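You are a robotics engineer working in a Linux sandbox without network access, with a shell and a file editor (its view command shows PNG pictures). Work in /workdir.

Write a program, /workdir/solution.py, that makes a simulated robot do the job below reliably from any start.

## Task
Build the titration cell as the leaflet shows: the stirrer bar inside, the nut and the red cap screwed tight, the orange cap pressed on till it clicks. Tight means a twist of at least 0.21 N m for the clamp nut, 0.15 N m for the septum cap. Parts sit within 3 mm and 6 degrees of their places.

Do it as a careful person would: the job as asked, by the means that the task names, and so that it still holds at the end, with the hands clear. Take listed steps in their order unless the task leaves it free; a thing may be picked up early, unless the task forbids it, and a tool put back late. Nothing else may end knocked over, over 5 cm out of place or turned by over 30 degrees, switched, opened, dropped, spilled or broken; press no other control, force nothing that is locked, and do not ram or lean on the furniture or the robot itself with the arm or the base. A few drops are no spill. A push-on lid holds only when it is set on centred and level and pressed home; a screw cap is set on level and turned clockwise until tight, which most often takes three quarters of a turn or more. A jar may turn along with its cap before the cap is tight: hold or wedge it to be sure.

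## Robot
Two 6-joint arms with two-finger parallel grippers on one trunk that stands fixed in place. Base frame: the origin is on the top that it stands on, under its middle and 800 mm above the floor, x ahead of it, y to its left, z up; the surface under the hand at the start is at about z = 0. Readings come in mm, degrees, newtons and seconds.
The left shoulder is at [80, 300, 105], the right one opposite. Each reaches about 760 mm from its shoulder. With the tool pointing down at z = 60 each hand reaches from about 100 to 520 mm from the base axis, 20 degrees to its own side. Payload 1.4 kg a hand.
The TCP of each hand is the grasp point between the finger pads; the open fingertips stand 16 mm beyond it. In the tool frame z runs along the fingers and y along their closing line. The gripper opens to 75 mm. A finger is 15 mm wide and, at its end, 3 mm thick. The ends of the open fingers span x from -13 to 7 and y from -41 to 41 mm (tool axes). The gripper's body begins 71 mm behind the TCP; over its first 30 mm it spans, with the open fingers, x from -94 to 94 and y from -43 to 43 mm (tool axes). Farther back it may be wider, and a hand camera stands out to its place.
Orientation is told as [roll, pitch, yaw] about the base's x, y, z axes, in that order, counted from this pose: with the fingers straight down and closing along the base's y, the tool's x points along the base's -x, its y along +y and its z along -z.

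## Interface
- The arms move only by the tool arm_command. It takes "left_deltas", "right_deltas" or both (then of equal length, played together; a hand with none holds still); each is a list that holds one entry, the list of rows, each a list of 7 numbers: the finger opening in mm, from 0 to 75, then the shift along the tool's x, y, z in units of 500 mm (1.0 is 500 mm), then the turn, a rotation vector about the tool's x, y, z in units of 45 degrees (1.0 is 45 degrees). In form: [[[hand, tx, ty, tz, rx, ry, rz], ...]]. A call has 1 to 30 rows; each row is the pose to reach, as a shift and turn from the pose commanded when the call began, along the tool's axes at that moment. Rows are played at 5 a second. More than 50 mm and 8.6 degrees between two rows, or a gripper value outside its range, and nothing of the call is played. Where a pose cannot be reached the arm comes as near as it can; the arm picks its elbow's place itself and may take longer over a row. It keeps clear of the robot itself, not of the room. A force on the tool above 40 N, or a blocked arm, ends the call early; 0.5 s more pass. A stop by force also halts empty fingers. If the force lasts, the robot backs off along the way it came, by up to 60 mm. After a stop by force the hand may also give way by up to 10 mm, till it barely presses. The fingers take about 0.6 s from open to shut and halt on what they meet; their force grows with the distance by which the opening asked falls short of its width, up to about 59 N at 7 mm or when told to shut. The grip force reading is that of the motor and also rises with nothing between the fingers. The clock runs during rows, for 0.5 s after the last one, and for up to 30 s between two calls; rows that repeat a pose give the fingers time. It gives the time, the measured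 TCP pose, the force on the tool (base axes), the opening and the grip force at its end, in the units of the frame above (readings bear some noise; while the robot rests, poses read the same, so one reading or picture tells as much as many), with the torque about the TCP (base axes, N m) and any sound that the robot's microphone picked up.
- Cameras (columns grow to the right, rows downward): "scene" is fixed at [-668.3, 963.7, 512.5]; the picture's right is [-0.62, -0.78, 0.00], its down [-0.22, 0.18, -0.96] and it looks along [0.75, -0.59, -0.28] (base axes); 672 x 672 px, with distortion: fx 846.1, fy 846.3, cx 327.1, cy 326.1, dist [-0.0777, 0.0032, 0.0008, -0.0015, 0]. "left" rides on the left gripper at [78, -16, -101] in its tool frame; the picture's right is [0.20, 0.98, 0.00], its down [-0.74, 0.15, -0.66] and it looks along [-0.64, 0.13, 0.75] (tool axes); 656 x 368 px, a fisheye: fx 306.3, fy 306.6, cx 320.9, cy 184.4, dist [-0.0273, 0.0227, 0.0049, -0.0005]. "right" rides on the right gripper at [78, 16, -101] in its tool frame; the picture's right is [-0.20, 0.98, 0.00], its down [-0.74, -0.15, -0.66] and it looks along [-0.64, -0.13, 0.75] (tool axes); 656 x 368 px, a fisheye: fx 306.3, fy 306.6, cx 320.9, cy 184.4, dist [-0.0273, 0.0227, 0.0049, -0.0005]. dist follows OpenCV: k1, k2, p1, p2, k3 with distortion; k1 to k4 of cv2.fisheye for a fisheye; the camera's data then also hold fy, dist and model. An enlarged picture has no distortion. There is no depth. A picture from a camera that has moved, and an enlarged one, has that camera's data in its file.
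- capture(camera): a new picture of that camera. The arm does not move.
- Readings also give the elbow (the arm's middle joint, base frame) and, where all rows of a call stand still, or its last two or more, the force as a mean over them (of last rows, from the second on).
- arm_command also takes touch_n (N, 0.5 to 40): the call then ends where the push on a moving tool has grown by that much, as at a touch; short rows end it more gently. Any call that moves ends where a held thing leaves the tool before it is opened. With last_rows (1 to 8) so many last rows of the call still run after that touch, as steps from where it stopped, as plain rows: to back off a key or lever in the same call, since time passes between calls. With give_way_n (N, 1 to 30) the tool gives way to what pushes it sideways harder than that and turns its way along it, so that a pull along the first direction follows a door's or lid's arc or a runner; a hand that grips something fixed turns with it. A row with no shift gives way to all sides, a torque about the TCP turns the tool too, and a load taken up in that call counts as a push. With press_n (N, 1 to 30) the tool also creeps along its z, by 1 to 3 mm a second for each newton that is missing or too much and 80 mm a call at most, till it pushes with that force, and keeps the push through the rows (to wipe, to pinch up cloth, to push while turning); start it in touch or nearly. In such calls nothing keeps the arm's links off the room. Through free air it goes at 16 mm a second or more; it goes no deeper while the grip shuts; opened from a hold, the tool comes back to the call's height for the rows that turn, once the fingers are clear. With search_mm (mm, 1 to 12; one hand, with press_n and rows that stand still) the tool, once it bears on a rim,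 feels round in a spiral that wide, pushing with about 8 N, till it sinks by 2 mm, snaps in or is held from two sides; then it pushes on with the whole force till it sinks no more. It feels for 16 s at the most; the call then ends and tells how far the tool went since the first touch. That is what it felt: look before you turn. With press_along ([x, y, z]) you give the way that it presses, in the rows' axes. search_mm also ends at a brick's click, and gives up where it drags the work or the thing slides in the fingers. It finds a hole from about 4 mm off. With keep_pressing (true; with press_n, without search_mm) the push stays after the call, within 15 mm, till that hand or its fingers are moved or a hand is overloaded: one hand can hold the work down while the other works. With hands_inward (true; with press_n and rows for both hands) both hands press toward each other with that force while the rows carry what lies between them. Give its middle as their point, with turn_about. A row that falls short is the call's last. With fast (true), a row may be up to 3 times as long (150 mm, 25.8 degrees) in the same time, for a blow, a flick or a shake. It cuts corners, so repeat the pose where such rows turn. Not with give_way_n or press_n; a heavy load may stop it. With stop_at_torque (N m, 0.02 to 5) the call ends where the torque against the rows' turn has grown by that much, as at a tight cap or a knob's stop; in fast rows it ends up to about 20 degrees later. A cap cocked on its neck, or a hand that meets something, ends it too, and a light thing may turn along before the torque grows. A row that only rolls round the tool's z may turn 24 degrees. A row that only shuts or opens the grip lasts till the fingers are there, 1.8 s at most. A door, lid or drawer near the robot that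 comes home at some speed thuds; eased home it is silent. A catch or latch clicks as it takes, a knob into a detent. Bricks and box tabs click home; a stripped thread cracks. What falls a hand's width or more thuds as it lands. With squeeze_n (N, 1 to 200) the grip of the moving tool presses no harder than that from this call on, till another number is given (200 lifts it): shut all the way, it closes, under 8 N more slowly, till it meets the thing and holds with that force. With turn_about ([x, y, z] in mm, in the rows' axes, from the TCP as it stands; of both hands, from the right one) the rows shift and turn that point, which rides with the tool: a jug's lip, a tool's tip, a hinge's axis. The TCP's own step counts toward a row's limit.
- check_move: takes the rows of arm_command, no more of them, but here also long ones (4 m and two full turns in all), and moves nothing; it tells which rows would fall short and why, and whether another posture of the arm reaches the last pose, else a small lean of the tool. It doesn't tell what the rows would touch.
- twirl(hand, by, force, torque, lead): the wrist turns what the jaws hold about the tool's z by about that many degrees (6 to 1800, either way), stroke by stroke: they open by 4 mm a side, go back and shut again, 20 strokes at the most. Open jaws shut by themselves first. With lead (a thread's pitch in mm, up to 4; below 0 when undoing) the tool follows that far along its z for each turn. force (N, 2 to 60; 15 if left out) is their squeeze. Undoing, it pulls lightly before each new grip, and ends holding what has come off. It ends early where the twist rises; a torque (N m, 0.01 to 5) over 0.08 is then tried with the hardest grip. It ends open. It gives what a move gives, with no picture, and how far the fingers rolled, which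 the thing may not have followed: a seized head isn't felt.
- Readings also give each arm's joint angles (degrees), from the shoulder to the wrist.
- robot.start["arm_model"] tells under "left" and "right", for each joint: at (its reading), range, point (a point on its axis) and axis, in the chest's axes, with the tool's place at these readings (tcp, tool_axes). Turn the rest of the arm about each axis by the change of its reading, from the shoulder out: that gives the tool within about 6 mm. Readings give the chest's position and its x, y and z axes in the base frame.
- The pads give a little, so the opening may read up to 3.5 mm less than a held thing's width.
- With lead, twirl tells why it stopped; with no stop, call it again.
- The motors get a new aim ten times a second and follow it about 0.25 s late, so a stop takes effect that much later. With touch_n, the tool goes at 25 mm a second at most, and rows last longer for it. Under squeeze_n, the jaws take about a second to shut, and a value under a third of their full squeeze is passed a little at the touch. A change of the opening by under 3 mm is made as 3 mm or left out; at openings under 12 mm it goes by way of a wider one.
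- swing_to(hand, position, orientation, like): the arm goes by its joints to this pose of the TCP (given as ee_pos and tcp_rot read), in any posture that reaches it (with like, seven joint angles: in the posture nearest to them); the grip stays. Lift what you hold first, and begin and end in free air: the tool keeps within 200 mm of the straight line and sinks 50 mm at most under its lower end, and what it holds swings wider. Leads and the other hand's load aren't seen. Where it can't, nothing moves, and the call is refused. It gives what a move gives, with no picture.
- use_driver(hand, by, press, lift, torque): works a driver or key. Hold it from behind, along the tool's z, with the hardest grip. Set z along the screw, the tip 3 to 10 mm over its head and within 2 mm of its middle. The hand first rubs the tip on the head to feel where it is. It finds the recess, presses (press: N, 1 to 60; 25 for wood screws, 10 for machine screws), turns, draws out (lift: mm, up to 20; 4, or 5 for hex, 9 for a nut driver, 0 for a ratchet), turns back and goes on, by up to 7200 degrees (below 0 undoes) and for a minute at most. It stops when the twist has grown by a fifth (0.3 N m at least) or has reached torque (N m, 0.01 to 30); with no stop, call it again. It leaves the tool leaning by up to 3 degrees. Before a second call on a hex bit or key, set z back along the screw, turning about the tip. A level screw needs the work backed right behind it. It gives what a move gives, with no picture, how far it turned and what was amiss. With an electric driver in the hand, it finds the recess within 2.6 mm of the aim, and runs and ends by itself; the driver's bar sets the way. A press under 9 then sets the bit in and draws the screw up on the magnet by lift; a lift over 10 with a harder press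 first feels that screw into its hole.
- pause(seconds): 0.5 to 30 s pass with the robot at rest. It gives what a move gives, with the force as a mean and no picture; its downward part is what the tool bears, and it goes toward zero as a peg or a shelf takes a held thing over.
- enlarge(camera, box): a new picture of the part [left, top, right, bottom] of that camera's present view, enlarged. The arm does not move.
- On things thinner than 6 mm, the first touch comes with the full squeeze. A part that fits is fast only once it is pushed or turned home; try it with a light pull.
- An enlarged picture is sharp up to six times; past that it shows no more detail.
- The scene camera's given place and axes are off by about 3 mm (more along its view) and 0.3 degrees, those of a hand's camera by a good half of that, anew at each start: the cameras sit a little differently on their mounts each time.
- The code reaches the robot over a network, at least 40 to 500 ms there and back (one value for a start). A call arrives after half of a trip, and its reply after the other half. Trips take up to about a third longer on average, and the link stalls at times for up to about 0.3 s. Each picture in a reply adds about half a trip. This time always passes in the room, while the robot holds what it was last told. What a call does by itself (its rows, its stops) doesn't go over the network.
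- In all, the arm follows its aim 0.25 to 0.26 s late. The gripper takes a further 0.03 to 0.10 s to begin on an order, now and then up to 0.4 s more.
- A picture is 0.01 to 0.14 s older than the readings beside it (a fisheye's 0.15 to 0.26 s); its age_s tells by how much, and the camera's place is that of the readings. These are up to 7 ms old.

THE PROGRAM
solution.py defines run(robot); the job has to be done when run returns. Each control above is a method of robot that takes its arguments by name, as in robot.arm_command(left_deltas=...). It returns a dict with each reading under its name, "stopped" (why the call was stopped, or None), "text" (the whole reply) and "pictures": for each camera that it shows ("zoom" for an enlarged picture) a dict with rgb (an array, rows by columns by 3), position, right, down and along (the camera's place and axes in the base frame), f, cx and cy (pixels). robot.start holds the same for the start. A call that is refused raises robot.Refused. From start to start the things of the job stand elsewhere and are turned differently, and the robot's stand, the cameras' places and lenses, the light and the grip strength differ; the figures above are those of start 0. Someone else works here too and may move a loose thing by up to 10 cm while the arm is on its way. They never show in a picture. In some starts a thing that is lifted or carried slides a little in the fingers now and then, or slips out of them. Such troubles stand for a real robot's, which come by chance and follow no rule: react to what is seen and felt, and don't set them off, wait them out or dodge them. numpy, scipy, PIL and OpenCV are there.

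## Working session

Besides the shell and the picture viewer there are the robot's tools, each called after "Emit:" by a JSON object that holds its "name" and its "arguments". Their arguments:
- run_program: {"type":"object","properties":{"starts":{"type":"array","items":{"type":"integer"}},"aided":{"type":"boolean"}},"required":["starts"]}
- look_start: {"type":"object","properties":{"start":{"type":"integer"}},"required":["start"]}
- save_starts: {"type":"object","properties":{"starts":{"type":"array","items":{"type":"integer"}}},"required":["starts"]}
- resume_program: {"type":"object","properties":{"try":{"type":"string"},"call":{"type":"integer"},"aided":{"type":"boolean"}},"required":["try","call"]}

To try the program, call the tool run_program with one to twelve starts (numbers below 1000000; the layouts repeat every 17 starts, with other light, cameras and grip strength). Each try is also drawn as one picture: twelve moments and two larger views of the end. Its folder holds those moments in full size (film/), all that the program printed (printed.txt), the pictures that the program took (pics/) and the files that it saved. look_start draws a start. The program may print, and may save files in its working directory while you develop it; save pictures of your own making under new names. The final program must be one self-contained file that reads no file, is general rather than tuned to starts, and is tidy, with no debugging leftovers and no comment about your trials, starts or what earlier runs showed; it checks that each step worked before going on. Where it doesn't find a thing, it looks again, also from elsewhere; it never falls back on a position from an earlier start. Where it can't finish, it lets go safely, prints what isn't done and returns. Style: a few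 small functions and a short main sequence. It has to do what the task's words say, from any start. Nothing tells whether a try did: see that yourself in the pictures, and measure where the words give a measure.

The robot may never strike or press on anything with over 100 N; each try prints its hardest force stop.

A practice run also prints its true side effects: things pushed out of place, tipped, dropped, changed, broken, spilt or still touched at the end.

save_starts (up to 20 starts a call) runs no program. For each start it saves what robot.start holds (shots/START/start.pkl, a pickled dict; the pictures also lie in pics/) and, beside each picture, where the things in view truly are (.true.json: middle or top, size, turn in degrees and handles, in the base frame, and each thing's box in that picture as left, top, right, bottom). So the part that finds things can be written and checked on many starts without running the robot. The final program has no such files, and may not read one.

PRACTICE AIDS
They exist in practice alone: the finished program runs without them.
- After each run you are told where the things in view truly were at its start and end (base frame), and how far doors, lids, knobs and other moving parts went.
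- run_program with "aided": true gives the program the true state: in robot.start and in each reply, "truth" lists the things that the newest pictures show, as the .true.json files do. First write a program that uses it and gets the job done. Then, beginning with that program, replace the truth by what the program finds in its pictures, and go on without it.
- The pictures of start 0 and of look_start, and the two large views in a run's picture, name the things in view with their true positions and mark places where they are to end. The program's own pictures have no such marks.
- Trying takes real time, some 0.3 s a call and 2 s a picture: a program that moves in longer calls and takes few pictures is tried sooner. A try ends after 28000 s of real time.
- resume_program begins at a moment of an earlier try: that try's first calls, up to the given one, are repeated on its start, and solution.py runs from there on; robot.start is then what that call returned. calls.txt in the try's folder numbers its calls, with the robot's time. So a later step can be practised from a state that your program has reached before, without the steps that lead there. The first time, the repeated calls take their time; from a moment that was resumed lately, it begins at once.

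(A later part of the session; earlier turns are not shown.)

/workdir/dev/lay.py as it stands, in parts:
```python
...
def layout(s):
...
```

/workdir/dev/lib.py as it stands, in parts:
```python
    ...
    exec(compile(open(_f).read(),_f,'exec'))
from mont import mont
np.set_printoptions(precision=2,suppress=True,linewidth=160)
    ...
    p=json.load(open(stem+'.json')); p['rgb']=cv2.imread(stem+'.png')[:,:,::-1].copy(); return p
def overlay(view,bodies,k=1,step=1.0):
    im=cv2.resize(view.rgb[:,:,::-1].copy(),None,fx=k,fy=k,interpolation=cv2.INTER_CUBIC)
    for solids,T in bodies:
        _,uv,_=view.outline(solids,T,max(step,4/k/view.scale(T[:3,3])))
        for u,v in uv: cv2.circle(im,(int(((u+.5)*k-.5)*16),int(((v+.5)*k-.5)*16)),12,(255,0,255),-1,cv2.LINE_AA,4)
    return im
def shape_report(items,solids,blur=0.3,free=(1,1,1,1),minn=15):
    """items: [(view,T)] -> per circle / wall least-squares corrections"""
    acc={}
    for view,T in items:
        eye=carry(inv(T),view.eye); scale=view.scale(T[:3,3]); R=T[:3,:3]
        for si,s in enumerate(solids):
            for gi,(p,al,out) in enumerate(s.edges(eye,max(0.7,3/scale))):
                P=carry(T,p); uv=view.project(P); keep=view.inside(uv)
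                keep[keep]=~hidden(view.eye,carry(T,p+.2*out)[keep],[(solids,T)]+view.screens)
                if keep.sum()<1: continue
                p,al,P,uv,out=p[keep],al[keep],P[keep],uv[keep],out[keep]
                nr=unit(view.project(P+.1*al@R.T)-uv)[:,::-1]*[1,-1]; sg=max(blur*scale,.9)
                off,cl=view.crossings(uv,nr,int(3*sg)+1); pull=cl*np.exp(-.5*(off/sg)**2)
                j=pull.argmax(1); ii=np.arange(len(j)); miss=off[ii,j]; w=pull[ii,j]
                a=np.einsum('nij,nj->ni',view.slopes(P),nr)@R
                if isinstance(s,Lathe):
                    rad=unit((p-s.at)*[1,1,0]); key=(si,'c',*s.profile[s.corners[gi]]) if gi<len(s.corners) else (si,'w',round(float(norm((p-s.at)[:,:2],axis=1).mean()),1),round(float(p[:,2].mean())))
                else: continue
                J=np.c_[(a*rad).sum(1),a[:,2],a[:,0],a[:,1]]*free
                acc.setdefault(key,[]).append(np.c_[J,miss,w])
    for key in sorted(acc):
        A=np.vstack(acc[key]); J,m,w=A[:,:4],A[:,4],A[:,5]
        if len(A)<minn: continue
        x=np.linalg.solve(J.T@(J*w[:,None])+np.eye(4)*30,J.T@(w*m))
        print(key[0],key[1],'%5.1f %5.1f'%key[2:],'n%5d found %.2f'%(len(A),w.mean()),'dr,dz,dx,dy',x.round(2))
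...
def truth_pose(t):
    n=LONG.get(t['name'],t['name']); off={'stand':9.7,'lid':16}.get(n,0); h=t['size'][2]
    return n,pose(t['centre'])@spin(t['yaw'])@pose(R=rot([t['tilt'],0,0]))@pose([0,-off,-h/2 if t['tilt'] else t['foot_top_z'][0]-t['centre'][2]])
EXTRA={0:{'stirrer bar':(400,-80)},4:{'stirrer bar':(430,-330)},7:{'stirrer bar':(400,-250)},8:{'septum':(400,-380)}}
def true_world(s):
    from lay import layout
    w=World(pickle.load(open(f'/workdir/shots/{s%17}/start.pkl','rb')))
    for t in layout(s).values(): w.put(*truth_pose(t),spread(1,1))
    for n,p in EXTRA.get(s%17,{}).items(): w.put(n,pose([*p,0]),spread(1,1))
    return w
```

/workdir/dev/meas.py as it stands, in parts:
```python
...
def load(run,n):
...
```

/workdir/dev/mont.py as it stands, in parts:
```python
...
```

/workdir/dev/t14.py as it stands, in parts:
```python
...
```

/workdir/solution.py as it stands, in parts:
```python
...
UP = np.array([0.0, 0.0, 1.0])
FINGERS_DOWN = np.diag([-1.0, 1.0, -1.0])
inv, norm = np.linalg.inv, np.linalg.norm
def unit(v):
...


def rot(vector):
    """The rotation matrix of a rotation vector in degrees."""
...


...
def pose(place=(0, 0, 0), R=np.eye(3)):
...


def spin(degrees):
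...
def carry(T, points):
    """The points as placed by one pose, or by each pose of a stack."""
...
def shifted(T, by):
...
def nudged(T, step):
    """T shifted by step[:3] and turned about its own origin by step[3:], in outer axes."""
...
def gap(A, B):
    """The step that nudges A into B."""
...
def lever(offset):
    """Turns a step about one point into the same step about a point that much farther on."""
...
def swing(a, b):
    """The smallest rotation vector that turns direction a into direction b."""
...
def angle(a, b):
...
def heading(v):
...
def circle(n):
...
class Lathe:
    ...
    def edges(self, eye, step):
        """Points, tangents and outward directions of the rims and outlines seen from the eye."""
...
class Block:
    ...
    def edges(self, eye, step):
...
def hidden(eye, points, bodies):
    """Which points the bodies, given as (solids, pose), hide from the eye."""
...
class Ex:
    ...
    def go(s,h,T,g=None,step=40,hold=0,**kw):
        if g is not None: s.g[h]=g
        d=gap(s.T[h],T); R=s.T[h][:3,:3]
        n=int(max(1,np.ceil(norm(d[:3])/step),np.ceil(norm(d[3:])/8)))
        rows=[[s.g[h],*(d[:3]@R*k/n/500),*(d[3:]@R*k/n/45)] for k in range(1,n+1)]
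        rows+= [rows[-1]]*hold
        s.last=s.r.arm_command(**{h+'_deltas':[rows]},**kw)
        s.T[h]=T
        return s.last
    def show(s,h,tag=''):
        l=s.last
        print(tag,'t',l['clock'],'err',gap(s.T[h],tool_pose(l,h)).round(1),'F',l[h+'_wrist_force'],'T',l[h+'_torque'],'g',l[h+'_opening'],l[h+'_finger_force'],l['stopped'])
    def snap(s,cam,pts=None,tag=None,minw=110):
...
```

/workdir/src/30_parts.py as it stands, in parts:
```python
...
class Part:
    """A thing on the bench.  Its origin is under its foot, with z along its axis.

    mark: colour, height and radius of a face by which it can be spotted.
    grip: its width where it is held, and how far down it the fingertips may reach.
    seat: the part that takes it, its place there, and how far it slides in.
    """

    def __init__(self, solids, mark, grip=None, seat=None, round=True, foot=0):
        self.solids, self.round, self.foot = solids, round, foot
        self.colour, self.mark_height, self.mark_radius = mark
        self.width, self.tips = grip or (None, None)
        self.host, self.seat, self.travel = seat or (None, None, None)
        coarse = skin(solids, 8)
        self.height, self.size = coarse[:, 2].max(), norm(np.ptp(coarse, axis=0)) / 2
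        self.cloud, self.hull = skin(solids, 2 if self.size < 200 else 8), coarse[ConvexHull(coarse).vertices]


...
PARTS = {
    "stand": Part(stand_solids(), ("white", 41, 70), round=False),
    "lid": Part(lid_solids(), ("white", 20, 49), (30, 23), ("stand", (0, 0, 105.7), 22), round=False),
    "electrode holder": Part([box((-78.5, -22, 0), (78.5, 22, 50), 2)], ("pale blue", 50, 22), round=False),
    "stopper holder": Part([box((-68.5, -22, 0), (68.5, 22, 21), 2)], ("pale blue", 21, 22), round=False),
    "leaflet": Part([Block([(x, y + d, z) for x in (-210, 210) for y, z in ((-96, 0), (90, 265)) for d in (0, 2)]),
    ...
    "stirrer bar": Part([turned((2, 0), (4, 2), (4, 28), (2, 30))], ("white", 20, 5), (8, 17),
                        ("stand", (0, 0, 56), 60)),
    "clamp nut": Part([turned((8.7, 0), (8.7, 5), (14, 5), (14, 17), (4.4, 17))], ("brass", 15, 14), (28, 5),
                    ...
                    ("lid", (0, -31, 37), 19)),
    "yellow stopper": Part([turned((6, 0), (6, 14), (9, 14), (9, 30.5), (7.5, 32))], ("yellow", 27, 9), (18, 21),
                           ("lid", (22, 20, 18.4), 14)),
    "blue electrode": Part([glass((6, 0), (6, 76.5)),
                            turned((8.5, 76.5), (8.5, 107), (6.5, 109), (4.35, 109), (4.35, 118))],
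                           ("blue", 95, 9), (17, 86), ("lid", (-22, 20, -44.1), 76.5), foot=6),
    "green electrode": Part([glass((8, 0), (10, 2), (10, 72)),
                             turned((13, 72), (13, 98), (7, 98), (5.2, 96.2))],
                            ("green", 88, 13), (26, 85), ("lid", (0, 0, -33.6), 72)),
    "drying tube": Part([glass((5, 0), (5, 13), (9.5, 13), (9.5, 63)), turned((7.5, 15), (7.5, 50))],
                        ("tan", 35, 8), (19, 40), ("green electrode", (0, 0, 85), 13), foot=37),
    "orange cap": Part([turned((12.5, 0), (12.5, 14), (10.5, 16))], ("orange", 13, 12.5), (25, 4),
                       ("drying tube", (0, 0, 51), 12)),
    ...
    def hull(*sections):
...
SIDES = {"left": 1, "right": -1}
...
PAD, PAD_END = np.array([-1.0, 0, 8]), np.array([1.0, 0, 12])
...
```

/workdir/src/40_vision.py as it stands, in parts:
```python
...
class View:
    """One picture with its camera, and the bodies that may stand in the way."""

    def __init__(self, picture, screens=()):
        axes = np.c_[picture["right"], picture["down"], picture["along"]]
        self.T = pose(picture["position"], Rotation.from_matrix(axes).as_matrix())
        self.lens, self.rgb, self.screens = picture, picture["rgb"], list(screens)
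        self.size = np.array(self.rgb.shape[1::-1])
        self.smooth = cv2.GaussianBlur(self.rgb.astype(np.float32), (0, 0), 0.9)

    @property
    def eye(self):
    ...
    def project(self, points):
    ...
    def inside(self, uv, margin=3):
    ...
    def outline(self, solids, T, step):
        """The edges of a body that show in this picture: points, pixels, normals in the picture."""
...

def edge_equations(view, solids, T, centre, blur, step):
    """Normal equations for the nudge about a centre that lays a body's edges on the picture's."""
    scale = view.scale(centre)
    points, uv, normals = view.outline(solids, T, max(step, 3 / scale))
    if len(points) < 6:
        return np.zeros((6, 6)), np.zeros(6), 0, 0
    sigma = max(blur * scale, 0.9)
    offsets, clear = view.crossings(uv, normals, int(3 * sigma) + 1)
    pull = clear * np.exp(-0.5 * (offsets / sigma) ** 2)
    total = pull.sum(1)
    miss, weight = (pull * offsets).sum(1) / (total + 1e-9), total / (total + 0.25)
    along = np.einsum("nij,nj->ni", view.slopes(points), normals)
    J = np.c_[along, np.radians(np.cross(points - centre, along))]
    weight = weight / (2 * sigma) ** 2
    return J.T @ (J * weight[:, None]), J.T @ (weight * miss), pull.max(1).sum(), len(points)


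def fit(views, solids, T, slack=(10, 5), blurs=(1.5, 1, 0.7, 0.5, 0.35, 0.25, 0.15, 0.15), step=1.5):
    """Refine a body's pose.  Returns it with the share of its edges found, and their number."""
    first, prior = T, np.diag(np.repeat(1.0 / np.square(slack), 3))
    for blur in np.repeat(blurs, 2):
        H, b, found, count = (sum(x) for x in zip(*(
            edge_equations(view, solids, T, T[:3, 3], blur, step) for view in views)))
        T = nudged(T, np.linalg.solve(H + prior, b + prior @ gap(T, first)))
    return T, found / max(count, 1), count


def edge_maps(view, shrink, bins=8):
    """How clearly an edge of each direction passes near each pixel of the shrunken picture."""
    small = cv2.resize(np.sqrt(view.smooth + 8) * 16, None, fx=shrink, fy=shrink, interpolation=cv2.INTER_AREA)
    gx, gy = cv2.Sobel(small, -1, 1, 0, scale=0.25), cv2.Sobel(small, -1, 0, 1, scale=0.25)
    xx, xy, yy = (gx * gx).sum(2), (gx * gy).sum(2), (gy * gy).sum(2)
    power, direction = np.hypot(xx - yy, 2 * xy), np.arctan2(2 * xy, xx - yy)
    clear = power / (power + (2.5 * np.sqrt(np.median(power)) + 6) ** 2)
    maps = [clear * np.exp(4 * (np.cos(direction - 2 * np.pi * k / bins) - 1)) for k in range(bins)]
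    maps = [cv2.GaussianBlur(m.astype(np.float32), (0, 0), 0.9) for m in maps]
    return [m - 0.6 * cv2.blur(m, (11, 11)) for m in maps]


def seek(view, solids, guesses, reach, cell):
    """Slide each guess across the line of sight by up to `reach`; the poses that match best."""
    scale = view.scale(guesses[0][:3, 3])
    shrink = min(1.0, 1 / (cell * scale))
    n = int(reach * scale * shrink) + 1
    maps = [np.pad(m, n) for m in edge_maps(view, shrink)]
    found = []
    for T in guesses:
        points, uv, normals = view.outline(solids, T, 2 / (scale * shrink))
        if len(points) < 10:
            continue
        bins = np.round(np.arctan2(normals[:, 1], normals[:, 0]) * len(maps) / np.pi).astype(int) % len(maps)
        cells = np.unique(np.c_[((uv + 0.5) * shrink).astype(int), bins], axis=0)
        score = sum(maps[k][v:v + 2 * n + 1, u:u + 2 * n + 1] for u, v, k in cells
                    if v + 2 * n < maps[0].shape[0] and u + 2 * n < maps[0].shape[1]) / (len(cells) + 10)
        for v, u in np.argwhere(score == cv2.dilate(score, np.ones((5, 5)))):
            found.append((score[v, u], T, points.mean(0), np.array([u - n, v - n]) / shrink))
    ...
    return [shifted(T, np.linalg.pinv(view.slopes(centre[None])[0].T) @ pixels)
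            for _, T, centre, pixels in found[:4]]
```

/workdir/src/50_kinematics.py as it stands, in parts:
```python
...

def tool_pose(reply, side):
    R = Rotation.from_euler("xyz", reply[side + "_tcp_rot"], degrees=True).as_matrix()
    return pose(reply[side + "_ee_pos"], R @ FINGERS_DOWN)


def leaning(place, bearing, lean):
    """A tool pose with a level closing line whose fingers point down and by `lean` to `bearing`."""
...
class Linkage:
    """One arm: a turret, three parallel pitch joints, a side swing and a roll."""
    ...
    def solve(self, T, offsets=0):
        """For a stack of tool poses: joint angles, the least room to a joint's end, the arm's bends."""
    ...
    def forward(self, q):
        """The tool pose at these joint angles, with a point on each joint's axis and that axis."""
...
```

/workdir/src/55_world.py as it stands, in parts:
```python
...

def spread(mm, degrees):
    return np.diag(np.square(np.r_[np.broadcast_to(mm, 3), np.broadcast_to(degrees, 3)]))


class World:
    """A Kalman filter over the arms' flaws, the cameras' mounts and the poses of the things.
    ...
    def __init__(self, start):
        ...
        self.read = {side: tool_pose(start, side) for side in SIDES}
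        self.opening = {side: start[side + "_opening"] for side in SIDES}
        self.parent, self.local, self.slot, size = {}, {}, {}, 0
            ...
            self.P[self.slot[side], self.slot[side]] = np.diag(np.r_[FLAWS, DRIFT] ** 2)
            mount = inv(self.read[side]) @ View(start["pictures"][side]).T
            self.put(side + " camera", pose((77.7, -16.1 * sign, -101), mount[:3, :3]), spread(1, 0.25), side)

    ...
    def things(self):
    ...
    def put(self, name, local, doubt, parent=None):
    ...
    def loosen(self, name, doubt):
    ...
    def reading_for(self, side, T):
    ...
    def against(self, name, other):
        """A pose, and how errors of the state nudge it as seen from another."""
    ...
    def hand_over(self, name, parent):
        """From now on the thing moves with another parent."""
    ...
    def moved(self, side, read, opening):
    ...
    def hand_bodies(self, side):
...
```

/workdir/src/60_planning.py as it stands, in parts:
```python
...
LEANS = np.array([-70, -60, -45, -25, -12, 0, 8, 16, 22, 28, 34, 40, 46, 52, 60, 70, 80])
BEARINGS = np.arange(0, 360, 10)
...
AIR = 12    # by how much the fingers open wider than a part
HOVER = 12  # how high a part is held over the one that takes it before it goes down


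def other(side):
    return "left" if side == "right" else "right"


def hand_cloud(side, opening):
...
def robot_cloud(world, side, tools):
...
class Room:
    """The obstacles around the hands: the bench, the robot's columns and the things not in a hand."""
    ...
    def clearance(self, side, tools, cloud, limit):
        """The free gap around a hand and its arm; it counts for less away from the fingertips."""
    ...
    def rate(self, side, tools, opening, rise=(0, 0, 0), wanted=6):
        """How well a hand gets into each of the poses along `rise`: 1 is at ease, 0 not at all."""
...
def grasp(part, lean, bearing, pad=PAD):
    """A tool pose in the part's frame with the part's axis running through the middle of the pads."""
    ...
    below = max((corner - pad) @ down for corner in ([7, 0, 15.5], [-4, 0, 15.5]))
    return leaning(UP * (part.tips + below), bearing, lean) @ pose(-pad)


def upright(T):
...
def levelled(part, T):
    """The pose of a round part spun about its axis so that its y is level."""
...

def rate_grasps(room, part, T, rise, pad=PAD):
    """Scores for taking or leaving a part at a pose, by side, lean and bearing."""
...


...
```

Emit:
{"name": "run_program", "arguments": {"starts": [6], "aided": true}}

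```text
start 6: the program ran to its end; ended at 84 s after 48 calls; force stops 1, the hardest at 46 N; side effects: none; picture: runs/010_start6/film.png
truly, at the start (base frame, mm): titration stand middle [353.0, -87.0, 67.0], turned -166.0 degrees; cell lid middle [339.0, 112.0, 24.0], turned -162.0 degrees; stirrer bar middle [187.0, -424.0, 15.0], turned -121.0 degrees; septum middle [170.0, -372.0, 8.0], turned 27.0 degrees; yellow stopper middle [290.0, -260.0, 16.0], turned 104.0 degrees; blue indicator electrode middle [478.0, -353.0, 65.0], turned -96.0 degrees; green generator electrode middle [311.0, -493.0, 49.0], turned 23.0 degrees; drying tube middle [472.0, -409.0, 69.0], turned -96.0 degrees; clamp nut middle [192.0, -93.0, 9.0], turned -179.0 degrees; septum cap middle [437.0, 162.0, 11.0], turned -22.0 degrees; drying tube cap middle [195.0, 69.0, 8.0], turned -97.0 degrees; leaflet middle [581.0, 155.0, 133.0], turned -89.0 degrees; stopper holder middle [260.0, -390.0, 11.0], turned -90.0 degrees; electrode holder middle [478.0, -353.0, 25.0], turned -96.0 degrees
truly, at the end (base frame, mm): titration stand middle [353.0, -87.0, 67.0], turned -166.0 degrees; cell lid middle [339.0, 112.0, 24.0], turned -162.0 degrees; stirrer bar middle [187.0, -424.0, 15.0], turned -121.0 degrees; septum middle [170.0, -372.0, 8.0], turned 27.0 degrees; yellow stopper middle [290.0, -260.0, 16.0], turned 104.0 degrees; blue indicator electrode middle [478.0, -353.0, 65.0], turned -96.0 degrees; green generator electrode middle [311.0, -493.0, 49.0], turned 23.0 degrees; drying tube middle [472.0, -409.0, 69.0], turned -96.0 degrees; clamp nut middle [192.0, -93.0, 9.0], turned -179.0 degrees; septum cap middle [437.0, 162.0, 11.0], turned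 -22.0 degrees; drying tube cap middle [195.0, 69.0, 8.0], turned -97.0 degrees; stopper holder middle [260.0, -390.0, 11.0], turned -90.0 degrees; leaflet middle [581.0, 155.0, 133.0], turned -89.0 degrees; electrode holder middle [478.0, -353.0, 25.0], turned -96.0 degrees
```

```bash
cd /workdir && cat > dev/t17.py <<'E'
exec(open('/workdir/dev/lib.py').read())
out,st=pickle.load(open('runs/010_start6/k.pkl','rb')); K=Linkage(st,'left'); D=[];Tq=[]
for cmd,T,W,q,stop in out:
    if stop: print('stop',stop,len(D)); break
    q=K.solve(T)[0][0]; dq=K.solve(cmd)[0][0]-q; _,pts,ax=K.forward(q)
    tau=-((np.cross(ax,(T[:3,3]-pts)/1000)*W[:3]).sum(1)+ax@W[3:]); D.append(np.radians(dq)); Tq.append(tau)
    if len(D)%10 in(1,3,4,7): print(dq,tau,W,T[2,3].round(1))
D,Tq=np.array(D),np.array(Tq)
for j in range(6):
    k,c=np.polyfit(D[:,j],Tq[:,j],1); print(j,k,c,np.std(Tq[:,j]-k*D[:,j]-c),np.std(Tq[:,j]))
E
python3 dev/t17.py
```

```text
[-0.11  0.51  0.41 -0.44  0.24 -0.31] [-0.17  0.58  0.27 -0.2   0.11 -0.06] [-0.4  -0.7   2.2  -0.01  0.    0.03] 16.2
[-0.11  1.96  2.24 -3.71  0.24 -0.31] [ 0.03  3.79  3.24  0.01 -0.05  0.  ] [ 2.5   0.3  12.8  -0.01  0.06  0.01] 15.7
[-0.05  3.02  2.74 -4.98  0.26 -0.35] [-0.14  5.25  3.96 -0.44 -0.01  0.03] [ 1.5  -0.2  18.3   0.01  0.06 -0.04] 15.4
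[-0.13  2.89  2.81 -5.    0.12  0.37] [-0.15  4.42  2.92 -0.79  0.07 -0.06] [-0.1  -0.6  16.    0.    0.1   0.03] 15.0
[ 0.15  0.31  0.64 -1.01 -0.34 -0.04] [ 0.14  0.18  0.13 -0.02 -0.08  0.04] [-0.4   0.5   0.9   0.01  0.05 -0.02] 15.1
[ 0.01  2.67  1.95 -4.4  -0.27 -0.01] [ 0.28  3.97  1.79 -0.49 -0.    0.  ] [-11.4   -0.1   18.2   -0.05   0.1   -0.04] 11.3
[-0.03  4.31  1.71 -5.29 -0.24 -0.08] [ 0.37  5.42  1.86 -0.98 -0.03 -0.02] [-18.    -0.6   25.9   -0.01   0.11   0.  ] 8.0
stop stopped in row 3 (left hand): the force on the tool passed its limit at 46 N (the readings are from after the stop); the commanded pose is now the measured one 15
0 39.495397663415375 -0.0031240739712896167 0.15654620751134615 0.2426199993183075
1 75.41132038522609 0.3472976071343653 0.5153075512191789 1.6909176816843585
2 84.94417555443734 -0.6164454771735366 0.338031568575183 1.1486712610288003
3 9.688122894977585 0.055614739283214254 0.2586329255732354 0.3818429210036475
4 13.363890087444448 0.012044803646579805 0.10268253658152011 0.15904745000489276
5 5.5149183683174865 -0.005709257738279823 0.041103757500136354 0.06535291397848318
```

```bash
cd /workdir
python3 - <<'E'
s=open('src/30_parts.py').read()
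s=s.replace('''    grip: its width where it is held, and how far down it the fingertips may reach.''','''    grip: its width where it is held, and the point of that axis to which the fingertips reach down.''')
s=s.replace('''(30, 23), ("stand"''','''(16, (0, -31, 29)), ("stand"''')
import re
for a,b in(("(8, 17)","(8, (0, 0, 17))"),("(28, 5)","(28, (0, 0, 5))"),("(15, 8)","(15, (0, 0, 8))"),("(25, 7)","(25, (0, 0, 7))"),("(18, 21)","(18, (0, 0, 20))"),("(17, 86)","(17, (0, 0, 92))"),("(26, 85)","(26, (0, 0, 86))"),("(19, 40)","(19, (0, 0, 42))"),("(25, 4)","(25, (0, 0, 4))"),("(0, 0, 56), 60","(4, 0, 64), 48")):
    assert a in s,a; s=s.replace(a,b)
open('src/30_parts.py','w').write(s)

s=open('src/40_vision.py').read()
a=s.index('def fit('); b=s.index('def edge_maps')
s=s[:a]+'''def fit(view, solids, T, expected, doubt):
    """Refine a pose against a prior.  Returns it, its information, the share and number of edges."""
    prior = inv(doubt)
    for blur in np.repeat((1.5, 1, 0.7, 0.5, 0.35, 0.25, 0.15), 2):
        H, b, found, count = edge_equations(view, solids, T, blur)
        T = nudged(T, np.linalg.solve(H + prior, b + prior @ gap(T, expected)))
    return T, H, found / max(count, 1), count


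'''+s[b:]
s=s.replace('''def edge_equations(view, solids, T, centre, blur, step):
    """Normal equations for the nudge about a centre that lays a body's edges on the picture's."""
    scale = view.scale(centre)
    points, uv, normals = view.outline(solids, T, max(step, 3 / scale))''','''def edge_equations(view, solids, T, blur):
    """Normal equations for the nudge that lays a body's edges on the picture's."""
    scale = view.scale(T[:3, 3])
    points, uv, normals = view.outline(solids, T, max(1.0, 4 / scale))''').replace("points - centre, along","points - T[:3, 3], along")
s=s.replace('''    """One picture with its camera, and the bodies that may stand in the way."""

    def __init__(self, picture, screens=()):''','''    """One picture with its camera, and the bodies that may stand in the way."""

    def __init__(self, picture, camera=None):''').replace('self.lens, self.rgb, self.screens = picture, picture["rgb"], list(screens)','self.lens, self.rgb, self.camera, self.screens = picture, picture["rgb"], camera, []')
s=s.replace("for _, T, centre, pixels in found[:4]]","for _, T, centre, pixels in found[:3]]")
open('src/40_vision.py','w').write(s)

s=open('src/55_world.py').read()
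s+='''
    def screens(self, eye, target, radius, without=None):
        """The bodies near the line from the eye to a ball around a target."""
        found, ray = [], target - eye
        for name in self.things:
            T = self[name]
            middle = carry(T, PARTS[name].middle)
            share = np.clip((middle - eye) @ ray / (ray @ ray), 0, 1)
            if name != without and norm(eye + share * ray - middle) < PARTS[name].size + share * radius + 5:
                found.append((PARTS[name].solids, T))
        return found + [body for side in SIDES for body in self.hand_bodies(side)]

    def match(self, view, name, guesses=None):
        """Fit a thing to a picture.  Returns the share of its edges found, and what `learn` takes."""
        part, (T, J) = PARTS[name], self.against(name, view.camera)
        view.T, middle = self[view.camera], carry(T, part.middle)
        view.screens = self.screens(view.eye, middle, part.size, name)
        ray = middle - view.eye
        bias = spread(0.12, 6 / part.size)
        bias[:3, :3] += np.outer(ray, ray) * (0.15 / part.size) ** 2
        doubt = J @ self.P @ J.T
        across = np.eye(3) - np.outer(unit(ray), unit(ray))
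        reach = 3 * np.sqrt(np.linalg.eigvalsh(across @ doubt[:3, :3] @ across)[-1])
        doubt = doubt + lever(T[:3, 3] - middle) @ bias @ lever(T[:3, 3] - middle).T
        starts = [T] if reach < 2.5 else seek(view, part.solids, guesses or [T], min(reach, 60) + 2, part.size / 40 + 0.3)
        best = (0, None)
        for start in starts:
            fitted, H, share, count = fit(view, part.solids, start, T, doubt)
            step = gap(T, fitted)
            share *= count / (count + 10) / max(1, step @ np.linalg.solve(doubt, step) / 25)
            if share > best[0]:
                best = (share, (J, doubt, step, H))
        return best

    def measure(self, view, name):
        share, lesson = self.match(view, name)
        if share > SEEN:
            self.learn(*lesson)
        return share > SEEN
'''
s=s.replace("\n\n\ndef spread","\nSEEN = 0.3                                             # share of edges that counts as a sighting\n\n\ndef spread")
open('src/55_world.py','w').write(s)

s=open('src/30_parts.py').read()
s=s.replace("        self.cloud, self.hull","        self.middle = (coarse.min(0) + coarse.max(0)) / 2\n        self.cloud, self.hull")
open('src/30_parts.py','w').write(s)

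s=open('src/50_kinematics.py').read()
s+='''
    def straining(self, T, point, force):
        """The pose to command so that the soft joints, held at pose T, exert a force at a point."""
        q = self.solve(T)[0][0]
        plain, points, axes = self.forward(q)
        torques = np.cross(axes, (point - points) / 1000) @ force
        return self.forward(q + np.degrees(torques / STIFFNESS))[0] @ inv(plain) @ T
'''
s=s.replace("def tool_pose(reply","STIFFNESS = np.array([80, 80, 80, 10, 10, 10])  # N m per radian\n\n\ndef tool_pose(reply")
open('src/50_kinematics.py','w').write(s)

s=open('src/60_planning.py').read()
s=s.replace("leaning(UP * (part.tips + below), bearing, lean)","leaning(part.tips + UP * below, bearing, lean)")
s=s[:s.index('def rate_grasps')]+'''def rate_grasps(room, part, T, height, pad=PAD):
    """Scores for taking or leaving a part at a pose, by side, lean and bearing."""
    tools = T @ np.array([grasp(part, lean, bearing, pad) for lean in LEANS for bearing in BEARINGS])
    ease = 1 - 0.004 * abs(LEANS[:, None] - 18)
    return np.array([room.rate(side, tools, part.width + AIR, UP * height).reshape(len(LEANS), -1) * ease
                     for side in SIDES])


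def middle_best(scores):
    """The best bearing, and of equally good ones the one with the best neighbours."""
    around = sum(0.05 / k * (np.roll(scores, k) + np.roll(scores, -k)) for k in range(1, 9))
    return np.argmax(scores + around * (scores > 0))


def common_grasp(part, pick, place):
    """The best grasp for both ends of a move: its score, side, lean and bearing."""
    if part.round:
        place = place.max(2, keepdims=True)
    both = np.minimum(pick, place) + 0.05 * pick * place
    s, k, _ = np.unravel_index(both.argmax(), both.shape)
    b = middle_best(pick[s, k]) if part.round else both[s, k].argmax()
    return both.max(), list(SIDES)[s], LEANS[k], BEARINGS[b]


def seat_pose(world, name):
    part, host = PARTS[name], world[PARTS[name].host]
    if name == "stirrer bar":  # let go aslant, so that it lies down under the electrodes
        return pose(host[:3, 3] + part.seat, rot([0, -20, 0]))
    return host @ pose(part.seat)


def lift_of(name, T):
    """How far a part has to rise to be free of the bench or of its holder."""
    return 40 + (50 - T[2, 3] if upright(T) and PARTS[name].foot and T[2, 3] > 3 else 0)


def free_spots(room, part, sides):
    """Bare places on the bench that suit the given hands, the handiest first."""
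    spots = np.array([(x, y, 12) for x in range(140, 461, 20) for y in range(-440, 441, 20)], float)
    free = room.tree.query(spots)[0] - max(norm(part.hull[:, :2], axis=1).max(), 15)
    cost = sum(abs(norm(spots[:, :2] - (60, 300 * SIDES[side]), axis=1) - 300) ** 2 / 100 for side in sides)
    cost = np.where(free > 25, cost + 4 * np.maximum(80 - free, 0), np.inf)
    for _ in range(2):
        spot = spots[cost.argmin()]
        if np.isfinite(cost.min()):
            yield spot * [1, 1, 0]
        cost[norm(spots - spot, axis=1) < 90] = np.inf


def plan_move(world, name):
    """How to take a part: the side, the grasp in its frame and, if its seat cannot be reached
    with any grasp that gets at it, a place on the bench where it can be taken anew."""
    part, T = PARTS[name], levelled(PARTS[name], world[name])
    room = Room(world, without=[name])
    pad = PAD if upright(T) else PAD_END
    own = [] if part.round else [carry(T, part.cloud)]
    pick = rate_grasps(Room(world, [name], own), part, T, lift_of(name, T), pad)
    seat = levelled(part, seat_pose(world, name))
    own = [] if part.round else [carry(seat, part.cloud)]
    place = rate_grasps(Room(world, [name], own), part, seat, max(part.travel + HOVER, 30), pad)
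    best, stopover = common_grasp(part, pick, place), None
    for rest in stopovers(room, part, T, pick, place) if best[0] < 0.35 else ():
        there = rate_grasps(Room(world, [name], [] if part.round else [carry(rest, part.cloud)]), part, rest, 40, pad)
        first = common_grasp(part, pick, there)
        score = 0.7 * min(first[0], common_grasp(part, there, place)[0])
        if score > best[0]:
            best, stopover = (score, *first[1:]), rest
        if best[0] > 0.4:
            break
    if best[0] <= 0:
        raise Stuck(f"no way to bring the {name} to its place")
    return best[1], inv(world[name]) @ T @ grasp(part, *best[2:], pad), stopover


def stopovers(room, part, T, pick, place):
    """Resting poses on the bench to try between a part's place and its seat."""
    sides = [list(SIDES)[scores.max((1, 2)).argmax()] for scores in (pick, place)]
    for spot in free_spots(room, part, sides):
        for turn in (0,) if part.round else (0, 90, 45, 135):
            yield pose(spot) @ spin(turn)
        for turn in () if upright(T) else (0, 90, 180, 270):
            yield pose(spot) @ spin(turn - heading(T[:3, 2])) @ pose(UP * T[2, 3], T[:3, :3])


def route(world, side, goal, load=()):
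    """A row of readings that takes a hand to a pose, high and clear of everything."""
    link, others = world.links[side], robot_cloud(world, other(side), world[other(side)])
    room, cloud = Room(world, extra=[others]), np.vstack([hand_cloud(side, world.opening[side])[::4], *load])
    ends = link.solve(np.array([world.read[side], world.reading_for(side, goal)]))[0]
    truly = world[side] @ inv(world.read[side]), goal @ inv(world.reading_for(side, goal))

    def raised(q, by):
        return np.r_[q[0], link.zero[1:5] + [-12, 80, 75, 0], q[5]] if by > 50 else q - [0, by, 0, 0, 0, 0]

    def walk(up, down):
        stops = [ends[0], raised(ends[0], up), raised(ends[1], down), ends[1]]
        steps = [np.linspace(a, b, int(np.max(abs(b - a) * [1, 1, 1, 0.7, 0.7, 0.5]) / 4) + 2)[1:]
                 for a, b in zip(stops, stops[1:]) if norm(b - a) > 0]
        reads = np.array([link.forward(q)[0] for q in np.vstack([ends[0], *steps])])
        tools = np.where(np.arange(len(reads))[:, None, None] < len(reads) / 2, *truly) @ reads
        gaps = room.clearance(side, tools, cloud, 35)
        moves = np.diff(tools[:, :3, 3], axis=0)
        low = carry(tools[1:], cloud)[..., 2].min(1) < 140
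        cost = norm(moves, axis=1).sum() + 4 * norm(moves[low, :2], axis=1).sum() + 3 * (35 - gaps).sum()
        return cost + 1e4 * np.maximum(min(10, gaps[0] - 1, gaps[-1] - 1) - gaps.min(), 0), reads

    return min((walk(*lifts) for lifts in ROUTE_LIFTS), key=lambda way: way[0])[1]


def viewpoint(world, side, targets, distance, keep_off=(), unlike=(), without=None):
    """A pose from which a hand's camera sees the target points, from another side than given eyes."""
    middle, camera = np.mean(targets, 0), world.local[side + " camera"][:3, 3]
    tools = np.array([leaning((0, 0, 0), b, lean) for lean in (0, 12, 24, 36, 48) for b in range(0, 360, 15)] * 3)
    rays = tools[:, :3, :3] @ SIGHT
    eyes = middle - rays * distance * np.repeat([1, 1.25, 1.6], len(tools) // 3)[:, None]
    tools[:, :3, 3] = eyes - tools[:, :3, :3] @ camera
    score = Room(world, extra=keep_off).rate(side, tools, 75, wanted=45)
    score *= np.exp(-((rays[:, 2] + 0.65) / 0.5) ** 2) * (distance / norm(eyes - middle, axis=1))
    for eye in unlike:
        score *= np.clip(norm(np.cross(rays, unit(middle - eye)), axis=1) + 0.1, 0, 0.95)
    for i in np.flatnonzero(score):
        screens = world.screens(eyes[i], middle, 30, without)[:-6]
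        score[i] *= 1.05 - hidden(eyes[i], np.array(targets), screens).mean()
        for cloud in keep_off:
            offsets = cloud - eyes[i]
            score[i] *= np.clip(norm(np.cross(offsets, rays[i]), axis=1)[offsets @ rays[i] < distance - 40]
                                .min(initial=50) / 25, 0.1, 1)
    return tools[score.argmax()] if score.max() > 0 else None
'''
s=s.replace("HOVER = 12 ","HOVER = 12").replace("\n\n\ndef other(side)",'''
ROUTE_LIFTS = [(0, 0), (0, 25), (25, 0), (15, 15), (30, 30), (45, 45), (30, 90), (90, 30), (90, 90)]
SIGHT = unit([-0.42, 0, 1])  # a line of sight that passes in front of the fingertips


class Stuck(Exception):
    """A step cannot be done."""


def other(side)''')
open('src/60_planning.py','w').write(s)
E
cat > src/70_rig.py <<'E'


# ---------------------------------------------------------------- moving and looking

def line(A, B, mm=25, degrees=6):
    step = gap(A, B)
    count = int(max(norm(step[:3]) / mm, norm(step[3:]) / degrees)) + 1
    return [nudged(A, step * (k + 1) / count) for k in range(count)]


class Rig:
    """The robot, steered in the frame in which its cameras see the things."""

    def __init__(self, robot):
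        self.robot, self.reply, self.world = robot, robot.start, World(robot.start)
        self.aim, self.grip = dict(self.world.read), {side: 75 for side in SIDES}
        self.lenses = {side: View(robot.start["pictures"][side]) for side in SIDES}

    def play(self, side, poses, rest=0, **options):
        """Command a hand through poses, given as readings.  True if it was not stopped."""
        poses = [T for A, B in zip([self.aim[side], *poses], poses) for T in line(A, B, 30, 7)]
        poses += (poses or [self.aim[side]])[-1:] * rest
        for k in range(0, len(poses), 30):
            R, steps = self.aim[side][:3, :3], [gap(self.aim[side], T) for T in poses[k:k + 30]]
            rows = [[self.grip[side], *(d[:3] @ R / 500).tolist(), *(d[3:] @ R / 45).tolist()] for d in steps]
            self.reply = self.robot.arm_command(**{side + "_deltas": [rows]}, **options)
            self.aim[side] = poses[k:k + 30][-1]
            for hand in SIDES:
                self.world.moved(hand, tool_pose(self.reply, hand), self.reply[hand + "_opening"])
            if self.reply["stopped"] or "out of reach" in self.reply["text"]:
                self.aim[side] = self.world.read[side]
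                return False
        return True

    def fingers(self, side, opening, **options):
        self.grip[side] = opening
        self.play(side, [], rest=4, **options)
        return self.world.opening[side]

    def shift(self, side, by, mm=10):
        return self.play(side, line(self.aim[side], shifted(self.aim[side], by), mm), rest=1)

    def settle(self, side, goal, tolerance=0.6, point=PAD, tries=5):
        """Bring a hand through free air to a true pose, till one point of it is within tolerance."""
        wanted = self.world.reading_for(side, goal)
        for k in range(tries):
            self.aim[side] = read = self.world.read[side]
            error = gap(read, wanted)
            if norm(carry(read, point) - carry(wanted, point)) < tolerance and norm(error[3:]) < 1.5 * tolerance:
                break
            if not self.play(side, line(read, nudged(read, error * (0.8 if k else 1)), 10, 3), rest=2):
                return False
        return True

    def load(self, side):
        return [name for name in self.world.things if self.world.parent[name] == side]

    def travel(self, side, goal):
        load = [carry(self.world.local[name], PARTS[name].cloud[::12]) for name in self.load(side)]
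        reads = route(self.world, side, goal, load)
        self.aim[side] = reads[0]
        return self.play(side, reads[1:], rest=2)

    def park(self, side):
        link = self.world.links[side]
        goal = link.forward(link.zero + link.signs * [SIDES[side] * 45, -20, 85, 80, 0, 0])[0]
        if norm(gap(self.world[side], goal)[:3]) > 50:
            self.travel(side, goal)

    def picture(self, side, points=None):
        """What a hand's camera sees, enlarged around some points if given."""
        lens = self.lenses[side]
        lens.T = self.world[side + " camera"]
        uv = np.zeros((0, 2)) if points is None else lens.project(points)
        uv = uv[lens.inside(uv, -20)]
        if len(uv):
            half = np.clip(np.ptp(uv, axis=0).max() / 2 + 10, 55, 180)
            middle = np.clip((uv.min(0) + uv.max(0)) / 2, half, lens.size - half)
            frame = np.r_[middle - half, middle + half].astype(int).tolist()
            picture = self.robot.enlarge(camera=side, box=frame)["pictures"]["zoom"]
        else:
            picture = self.robot.capture(camera=side)["pictures"][side]
        view = View(picture, side + " camera")
        view.T = lens.T
        return view

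    def look(self, side, names, points=None):
        """Measure things in a new picture; returns those that were seen."""
        if points is None:
            points = np.vstack([carry(self.world[name], PARTS[name].hull) for name in names])
        view = self.picture(side, points)
        return [name for name in names if self.world.measure(view, name)]
E
cat > src/80_skills.py <<'E'


# ---------------------------------------------------------------- skills

def take(rig, name):
    """Pick a part up.  Returns the hand and a stopover, or None if the hand came up empty."""
    world, part = rig.world, PARTS[name]
    side, held, stopover = plan_move(world, name)
    lift = UP * lift_of(name, world[name])
    rig.park(other(side))
    rig.grip[side] = part.width + AIR
    rig.travel(side, shifted(world[name] @ held, lift))
    for height in (lift, UP * 14, UP * 0):
        rig.settle(side, shifted(world[name] @ held, height), 1.0)
        if name not in rig.look(side, [name]) and height is lift:
            return None
    rig.settle(side, world[name] @ held, 0.7)
    if abs(rig.fingers(side, 0) - part.width + 1.5) > 4:
        rig.fingers(side, part.width + AIR)
        rig.shift(side, lift)
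        return None
    clasp(world, side, name)
    rig.shift(side, lift, 5)
    rig.look(side, [name])
    return side, stopover


def clasp(world, side, name):
    """The shut fingers have drawn the part into their middle plane; it now moves with them."""
    part = PARTS[name]
    world.hand_over(name, side)
    T = world.local[name]
    axis, grip = T[:3, 2], carry(T, part.tips)
    level = pose(grip * [1, 0, 1], rot(swing(axis, unit(axis * [1, 0, 1]))) @ T[:3, :3]) @ pose(-np.array(part.tips))
    arm = lever(level[:3, 3] - grip)
    doubt = spread((0.7, 0.3, 0.7), 1.0) if part.round else spread((0.7, 0.3, 0.7), 2.0)
    world.put(name, level, arm @ doubt @ arm.T, side)


def holding_pose(world, side, name, T, height):
    """The best spin of a pose for the hand that holds the part, as an offset; None if out of reach."""
    part = PARTS[name]
    spins = np.array([spin(b) for b in (BEARINGS if part.round else [0])])
    scores = Room(world).rate(side, T @ spins @ inv(world.local[name]), part.width + AIR, UP * height)
    return spins[middle_best(scores)] if scores.max() > 0 else None


def post_watcher(rig, side, mouth, tools):
    """Put the free hand where its camera sees the mouth from another side than the working one."""
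    world = rig.world
    eye = carry(tools[0], world.local[side + " camera"][:3, 3])
    keep_off = [robot_cloud(world, side, tools), robot_cloud(world, side, world[side])]
    goal = viewpoint(world, other(side), mouth + circle(6) * 8 + UP * 4, 230, keep_off, [eye])
    return goal is not None and rig.travel(other(side), goal)


def hosts(name):
    return hosts(PARTS[name].host) + [PARTS[name].host] if PARTS[name].host else []


def bring(rig, side, name):
    """Hold a part just over its seat.  Returns a function for the tool pose that seats it."""
    world, part = rig.world, PARTS[name]
    turn = holding_pose(world, side, name, seat_pose(world, name), part.travel + HOVER)

    def seated():
        return seat_pose(world, name) @ turn @ inv(world.local[name])

    mouth = seat_pose(world, name)[:3, 3] + UP * part.travel
    watched = post_watcher(rig, side, mouth, np.array([shifted(seated(), UP * (part.travel + h)) for h in (0, 40)]))
    rig.travel(side, shifted(seated(), UP * (part.travel + HOVER)))
    world.loosen(name, spread((0.7, 0.1, 0.7), (0.3, 1.5, 0.3)))
    names = hosts(name)[-2:] + [name]
    for height in (HOVER, 4, 4):
        rig.settle(side, shifted(seated(), UP * (part.travel + height)), 0.5, world.local[name][:3, 3])
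        around = np.vstack([carry(world[name], part.hull), mouth + circle(8) * 45 - UP * 20])
        for hand in [side, other(side)][:1 + watched]:
            rig.look(hand, names, around)
    rig.settle(side, shifted(seated(), UP * (part.travel + 3)), 0.4, world.local[name][:3, 3])
    return seated


def height_over_seat(world, name):
    return (world[name] - seat_pose(world, name))[2, 3]


def press(rig, side, point, force, rest=3):
    """Push straight down at a point with a force, and ease off again."""
    start, read = rig.aim[side], rig.world.read[side]
    ramp = [start @ inv(read) @ rig.world.links[side].straining(read, point, -UP * f)
            for f in np.linspace(0, force, int(force / 2) + 2)]
    rig.play(side, ramp[1:], rest=rest)
    rig.play(side, ramp[-2::-1], rest=1)


def lower(rig, side, name):
    """Let a part slide down into its seat; returns how far over it it came to rest."""
    world, behind = rig.world, 0
    while behind < 5:
        before = height_over_seat(world, name)
        step = min(max(before, 0) + 3, 7 if before > PARTS[name].travel - 5 else 20)
        rig.shift(side, -UP * step, 1.5)
        behind += step - (before - height_over_seat(world, name))
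        if name == "stirrer bar" and before < 20:
            break
    return height_over_seat(world, name), behind


def let_go(rig, side, name, parent, height=40):
    rig.world.hand_over(name, parent)
    rig.world.loosen(name, spread(1, 1.5))
    rig.fingers(side, PARTS[name].width + AIR)
    rig.shift(side, UP * height, 5)
E
cat > dev/devtools.py <<'E'


# ---- development only
import json, pickle, sys, time, os
np.set_printoptions(precision=1,suppress=True,linewidth=200)
LONG={'titration stand':'stand','cell lid':'lid','blue indicator electrode':'blue electrode','green generator electrode':'green electrode','septum cap':'red cap','drying tube cap':'orange cap'}
def truth_pose(t):
    n=LONG.get(t['name'],t['name']); off={'stand':9.7,'lid':16}.get(n,0); h=t['size'][2]
    return n,pose(t['centre'])@spin(t['yaw'])@pose(R=rot([t['tilt'],0,0]))@pose([0,-off,-h/2 if t['tilt'] else t['foot_top_z'][0]-t['centre'][2]])
def overlay(view,bodies,k=1,step=1.0,im=None):
    if im is None: im=cv2.resize(view.rgb[:,:,::-1].copy(),None,fx=k,fy=k,interpolation=cv2.INTER_CUBIC)
    for solids,T in bodies:
        _,uv,_=view.outline(solids,T,max(step,6/k/view.scale(T[:3,3])))
        for u,v in uv: cv2.circle(im,(int(((u+.5)*k-.5)*16),int(((v+.5)*k-.5)*16)),10,(255,0,255),-1,cv2.LINE_AA,4)
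    return im
class Dev:
    n=0; calls=0; truth={}; verbose=True; log=None
def say(*a): print(*a,file=Dev.log,flush=True)
class Spy:
    def __init__(s,r): s.r=r; s.start=r.start; s.Refused=r.Refused
    def __getattr__(s,k):
        def f(**kw):
            r=getattr(s.r,k)(**kw); Dev.calls+=1
            Dev.truth={LONG.get(t['name'],t['name']):t for t in r.get('truth',[])}
            ex=[l for l in r['text'].split('\n') if not l.startswith(('left_','right_','chest','clock','left joints','right joints'))]
            if k=='arm_command' and ex: say('   !',Dev.calls,ex)
            return r
        return f
def instrument(robot):
    Dev.log=open('log.txt','w'); os.makedirs('dbg',exist_ok=True)
    pic,match,learn=Rig.picture,World.match,World.learn
    def picture(self,side,points=None):
        v=pic(self,side,points); Dev.n+=1; v.id=Dev.n; v.im=v.rgb[:,:,::-1].copy()
        w=self.world; state=dict(flaws=w.flaws,read=w.read,opening=w.opening,parent=w.parent,local=w.local,P=w.P.astype(np.float64))
        cv2.imwrite('dbg/%03d.png'%v.id,v.im)
        pickle.dump(dict(state=state,lens={k:x for k,x in v.lens.items() if k!='rgb'},camera=v.camera,truth=Dev.truth,call=Dev.calls),open('dbg/%03d.pkl'%v.id,'wb'))
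        return v
    def m(self,view,name,*a,**k):
        share,les=match(self,view,name,*a,**k)
        if les is not None:
            T=nudged(self[name],les[2])
            if share>SEEN*0.6: overlay(view,[(PARTS[name].solids,T)],im=view.im); cv2.imwrite('dbg/%03d.jpg'%view.id,view.im)
            t=Dev.truth.get(name); err=(carry(self[name],PARTS[name].middle*[0,1,1])-t['centre']) if t else ''
            say('  p%d %s %s %.2f'%(view.id,view.camera[0],name,share),les[2],'chi %.0f'%(les[2]@np.linalg.solve(les[1],les[2])),'est-true',err,t['tilt'] if t else '')
        else: say('  p%d %s %s none'%(view.id,view.camera[0],name))
        return share,les
    Rig.picture,World.match=picture,m
    pickle.dump({k:v for k,v in robot.start.items()},open('start.pkl','wb'))
    return Spy(robot)
def status(rig,side,name,tag=''):
    w=rig.world; r=rig.reply; S=seat_pose(w,name); T=w[name]
    say(' ',tag,'c%d'%Dev.calls,'off seat',T[:3,3]-S[:3,3],'tilt %.1f'%angle(T[:3,2],S[:3,2]),'lag',gap(w.read[side],rig.aim[side]),'F',r[side+'_wrist_force'],r[side+'_torque'],'g',r[side+'_opening'])
def aided_start(rig):
    w=rig.world
    for t in rig.robot.start['truth']:
        n,T=truth_pose(t); w.put(n,T,spread((.5,.5,.2),(.2,.2,1) if upright(T) else 2))
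    for side in SIDES: rig.shift(side,UP*15); rig.park(side)
    for side in SIDES:
        eyes=[]
        for k in range(2):
            g=viewpoint(w,side,carry(w['stand'],PARTS['stand'].hull[::5]),300,[robot_cloud(w,other(side),w[other(side)])],eyes,'stand')
            rig.travel(side,g); rig.look(side,['stand']); eyes.append(w[side+' camera'][:3,3])
        rig.park(side); say(side,w.flaws[side])
E
cat > dev/main7.py <<'E'
def run(robot):
    rig=Rig(instrument(robot)); w=rig.world
    aided_start(rig)
    for name in ['stirrer bar','lid','clamp nut']:
        say('==',name)
        side,stop=take(rig,name); say(side,stop,'held',w.local[name][:3,3],w.local[name][:3,2],rig.reply[side+'_opening'])
        bring(rig,side,name); status(rig,side,name,'over')
        left,behind=lower(rig,side,name); status(rig,side,name,'down')
        rig.shift(side,UP*(behind-2),1.5); status(rig,side,name,'eased')
        let_go(rig,side,name,PARTS[name].host,60 if name=='stirrer bar' else 35)
        rig.look(other(side),hosts(name)+[name]); rig.look(side,hosts(name)+[name]); status(rig,side,name,'end')
E
cat > dev/mk.sh <<'E'
#!/bin/bash
cd /workdir; cat src/*.py dev/devtools.py "$@" > solution.py; python3 -c "
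import ast;ast.parse(open('solution.py').read())"
E
chmod +x dev/mk.sh; dev/mk.sh dev/main7.py
python3 - <<'E'
s=open('/workdir/dev/lib.py').read()
a=s.index('def overlay'); b=s.index('def shape_report')
s=s[:a]+s[b:]
a=s.index('LONG='); b=s.index('EXTRA=')
s=s[:a]+s[b:]
s=s.replace("from mont import mont","exec(compile(open('/workdir/dev/devtools.py').read(),'devtools','exec'))\nfrom mont import mont")
s+='''def replay(run,i):
    """world and view of debug picture i"""
    d=pickle.load(open(f'{run}/dbg/{i:03d}.pkl','rb')); w=World(pickle.load(open(f'{run}/start.pkl','rb')))
    w.__dict__.update(d['state']); v=View({**d['lens'],'rgb':cv2.imread(f'{run}/dbg/{i:03d}.png')[:,:,::-1].copy()},d['camera']); v.T=w[v.camera]; v.truth=d['truth']
    return w,v
'''
open('/workdir/dev/lib.py','w').write(s)
E
cat > dev/fake.py <<'E'
"""A kinematic stand-in for the robot: catches crashes before a real try."""
exec(open('/workdir/dev/lib.py').read())
from lay import layout
class Fake:
    Refused=RuntimeError
    def __init__(s,n):
        s.start=pickle.load(open(f'/workdir/shots/{n}/start.pkl','rb')); s.start['truth']=list(layout(n).values())
        s.T={h:tool_pose(s.start,h) for h in SIDES}; s.g={h:75 for h in SIDES}; s.width=10
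    def reply(s):
        r=dict(text='',stopped=None,truth=[])
        for h in SIDES:
            r.update({h+'_ee_pos':s.T[h][:3,3],h+'_tcp_rot':Rotation.from_matrix(s.T[h][:3,:3]@FINGERS_DOWN).as_euler('xyz',degrees=True),h+'_opening':s.g[h],h+'_wrist_force':[0,0,0],h+'_torque':[0,0,0]})
        return r
    def arm_command(s,**kw):
        for h in SIDES:
            if h+'_deltas' in kw:
                rows=np.array(kw[h+'_deltas'][0]); assert len(rows)<=30; r=rows[-1]
                s.T[h]=s.T[h]@pose(r[1:4]*500,rot(r[4:]*45)); s.g[h]=r[0] if r[0] else s.width
        return s.reply()
    def enlarge(s,camera,box): return {**s.reply(),'pictures':{'zoom':s.start['pictures'][camera]}}
    def capture(s,camera): return {**s.reply(),'pictures':{camera:s.start['pictures'][camera]}}
E
cat > dev/t18.py <<'E'
exec(open('/workdir/dev/fake.py').read())
os.chdir('/tmp'); f=Fake(6); rig=Rig(instrument(f)); w=rig.world
t=time.time(); aided_start(rig); print(time.time()-t)
_m=World.measure; World.measure=lambda s,v,n: True
for name in ['stirrer bar','lid','clamp nut']:
    f.width=PARTS[name].width-1.5; side,stop=take(rig,name); print(time.time()-t,side,stop); bring(rig,side,name); status(rig,side,name); print(time.time()-t)
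    rig.shift(side,-UP*PARTS[name].travel); press(rig,side,w[name][:3,3],20); let_go(rig,side,name,PARTS[name].host)
E
python3 dev/t18.py
```

```text
4.999682426452637
8.102057695388794 right None
9.676688194274902
14.904215574264526 left None
17.19912815093994
24.339559078216553 left None
25.791930437088013
```

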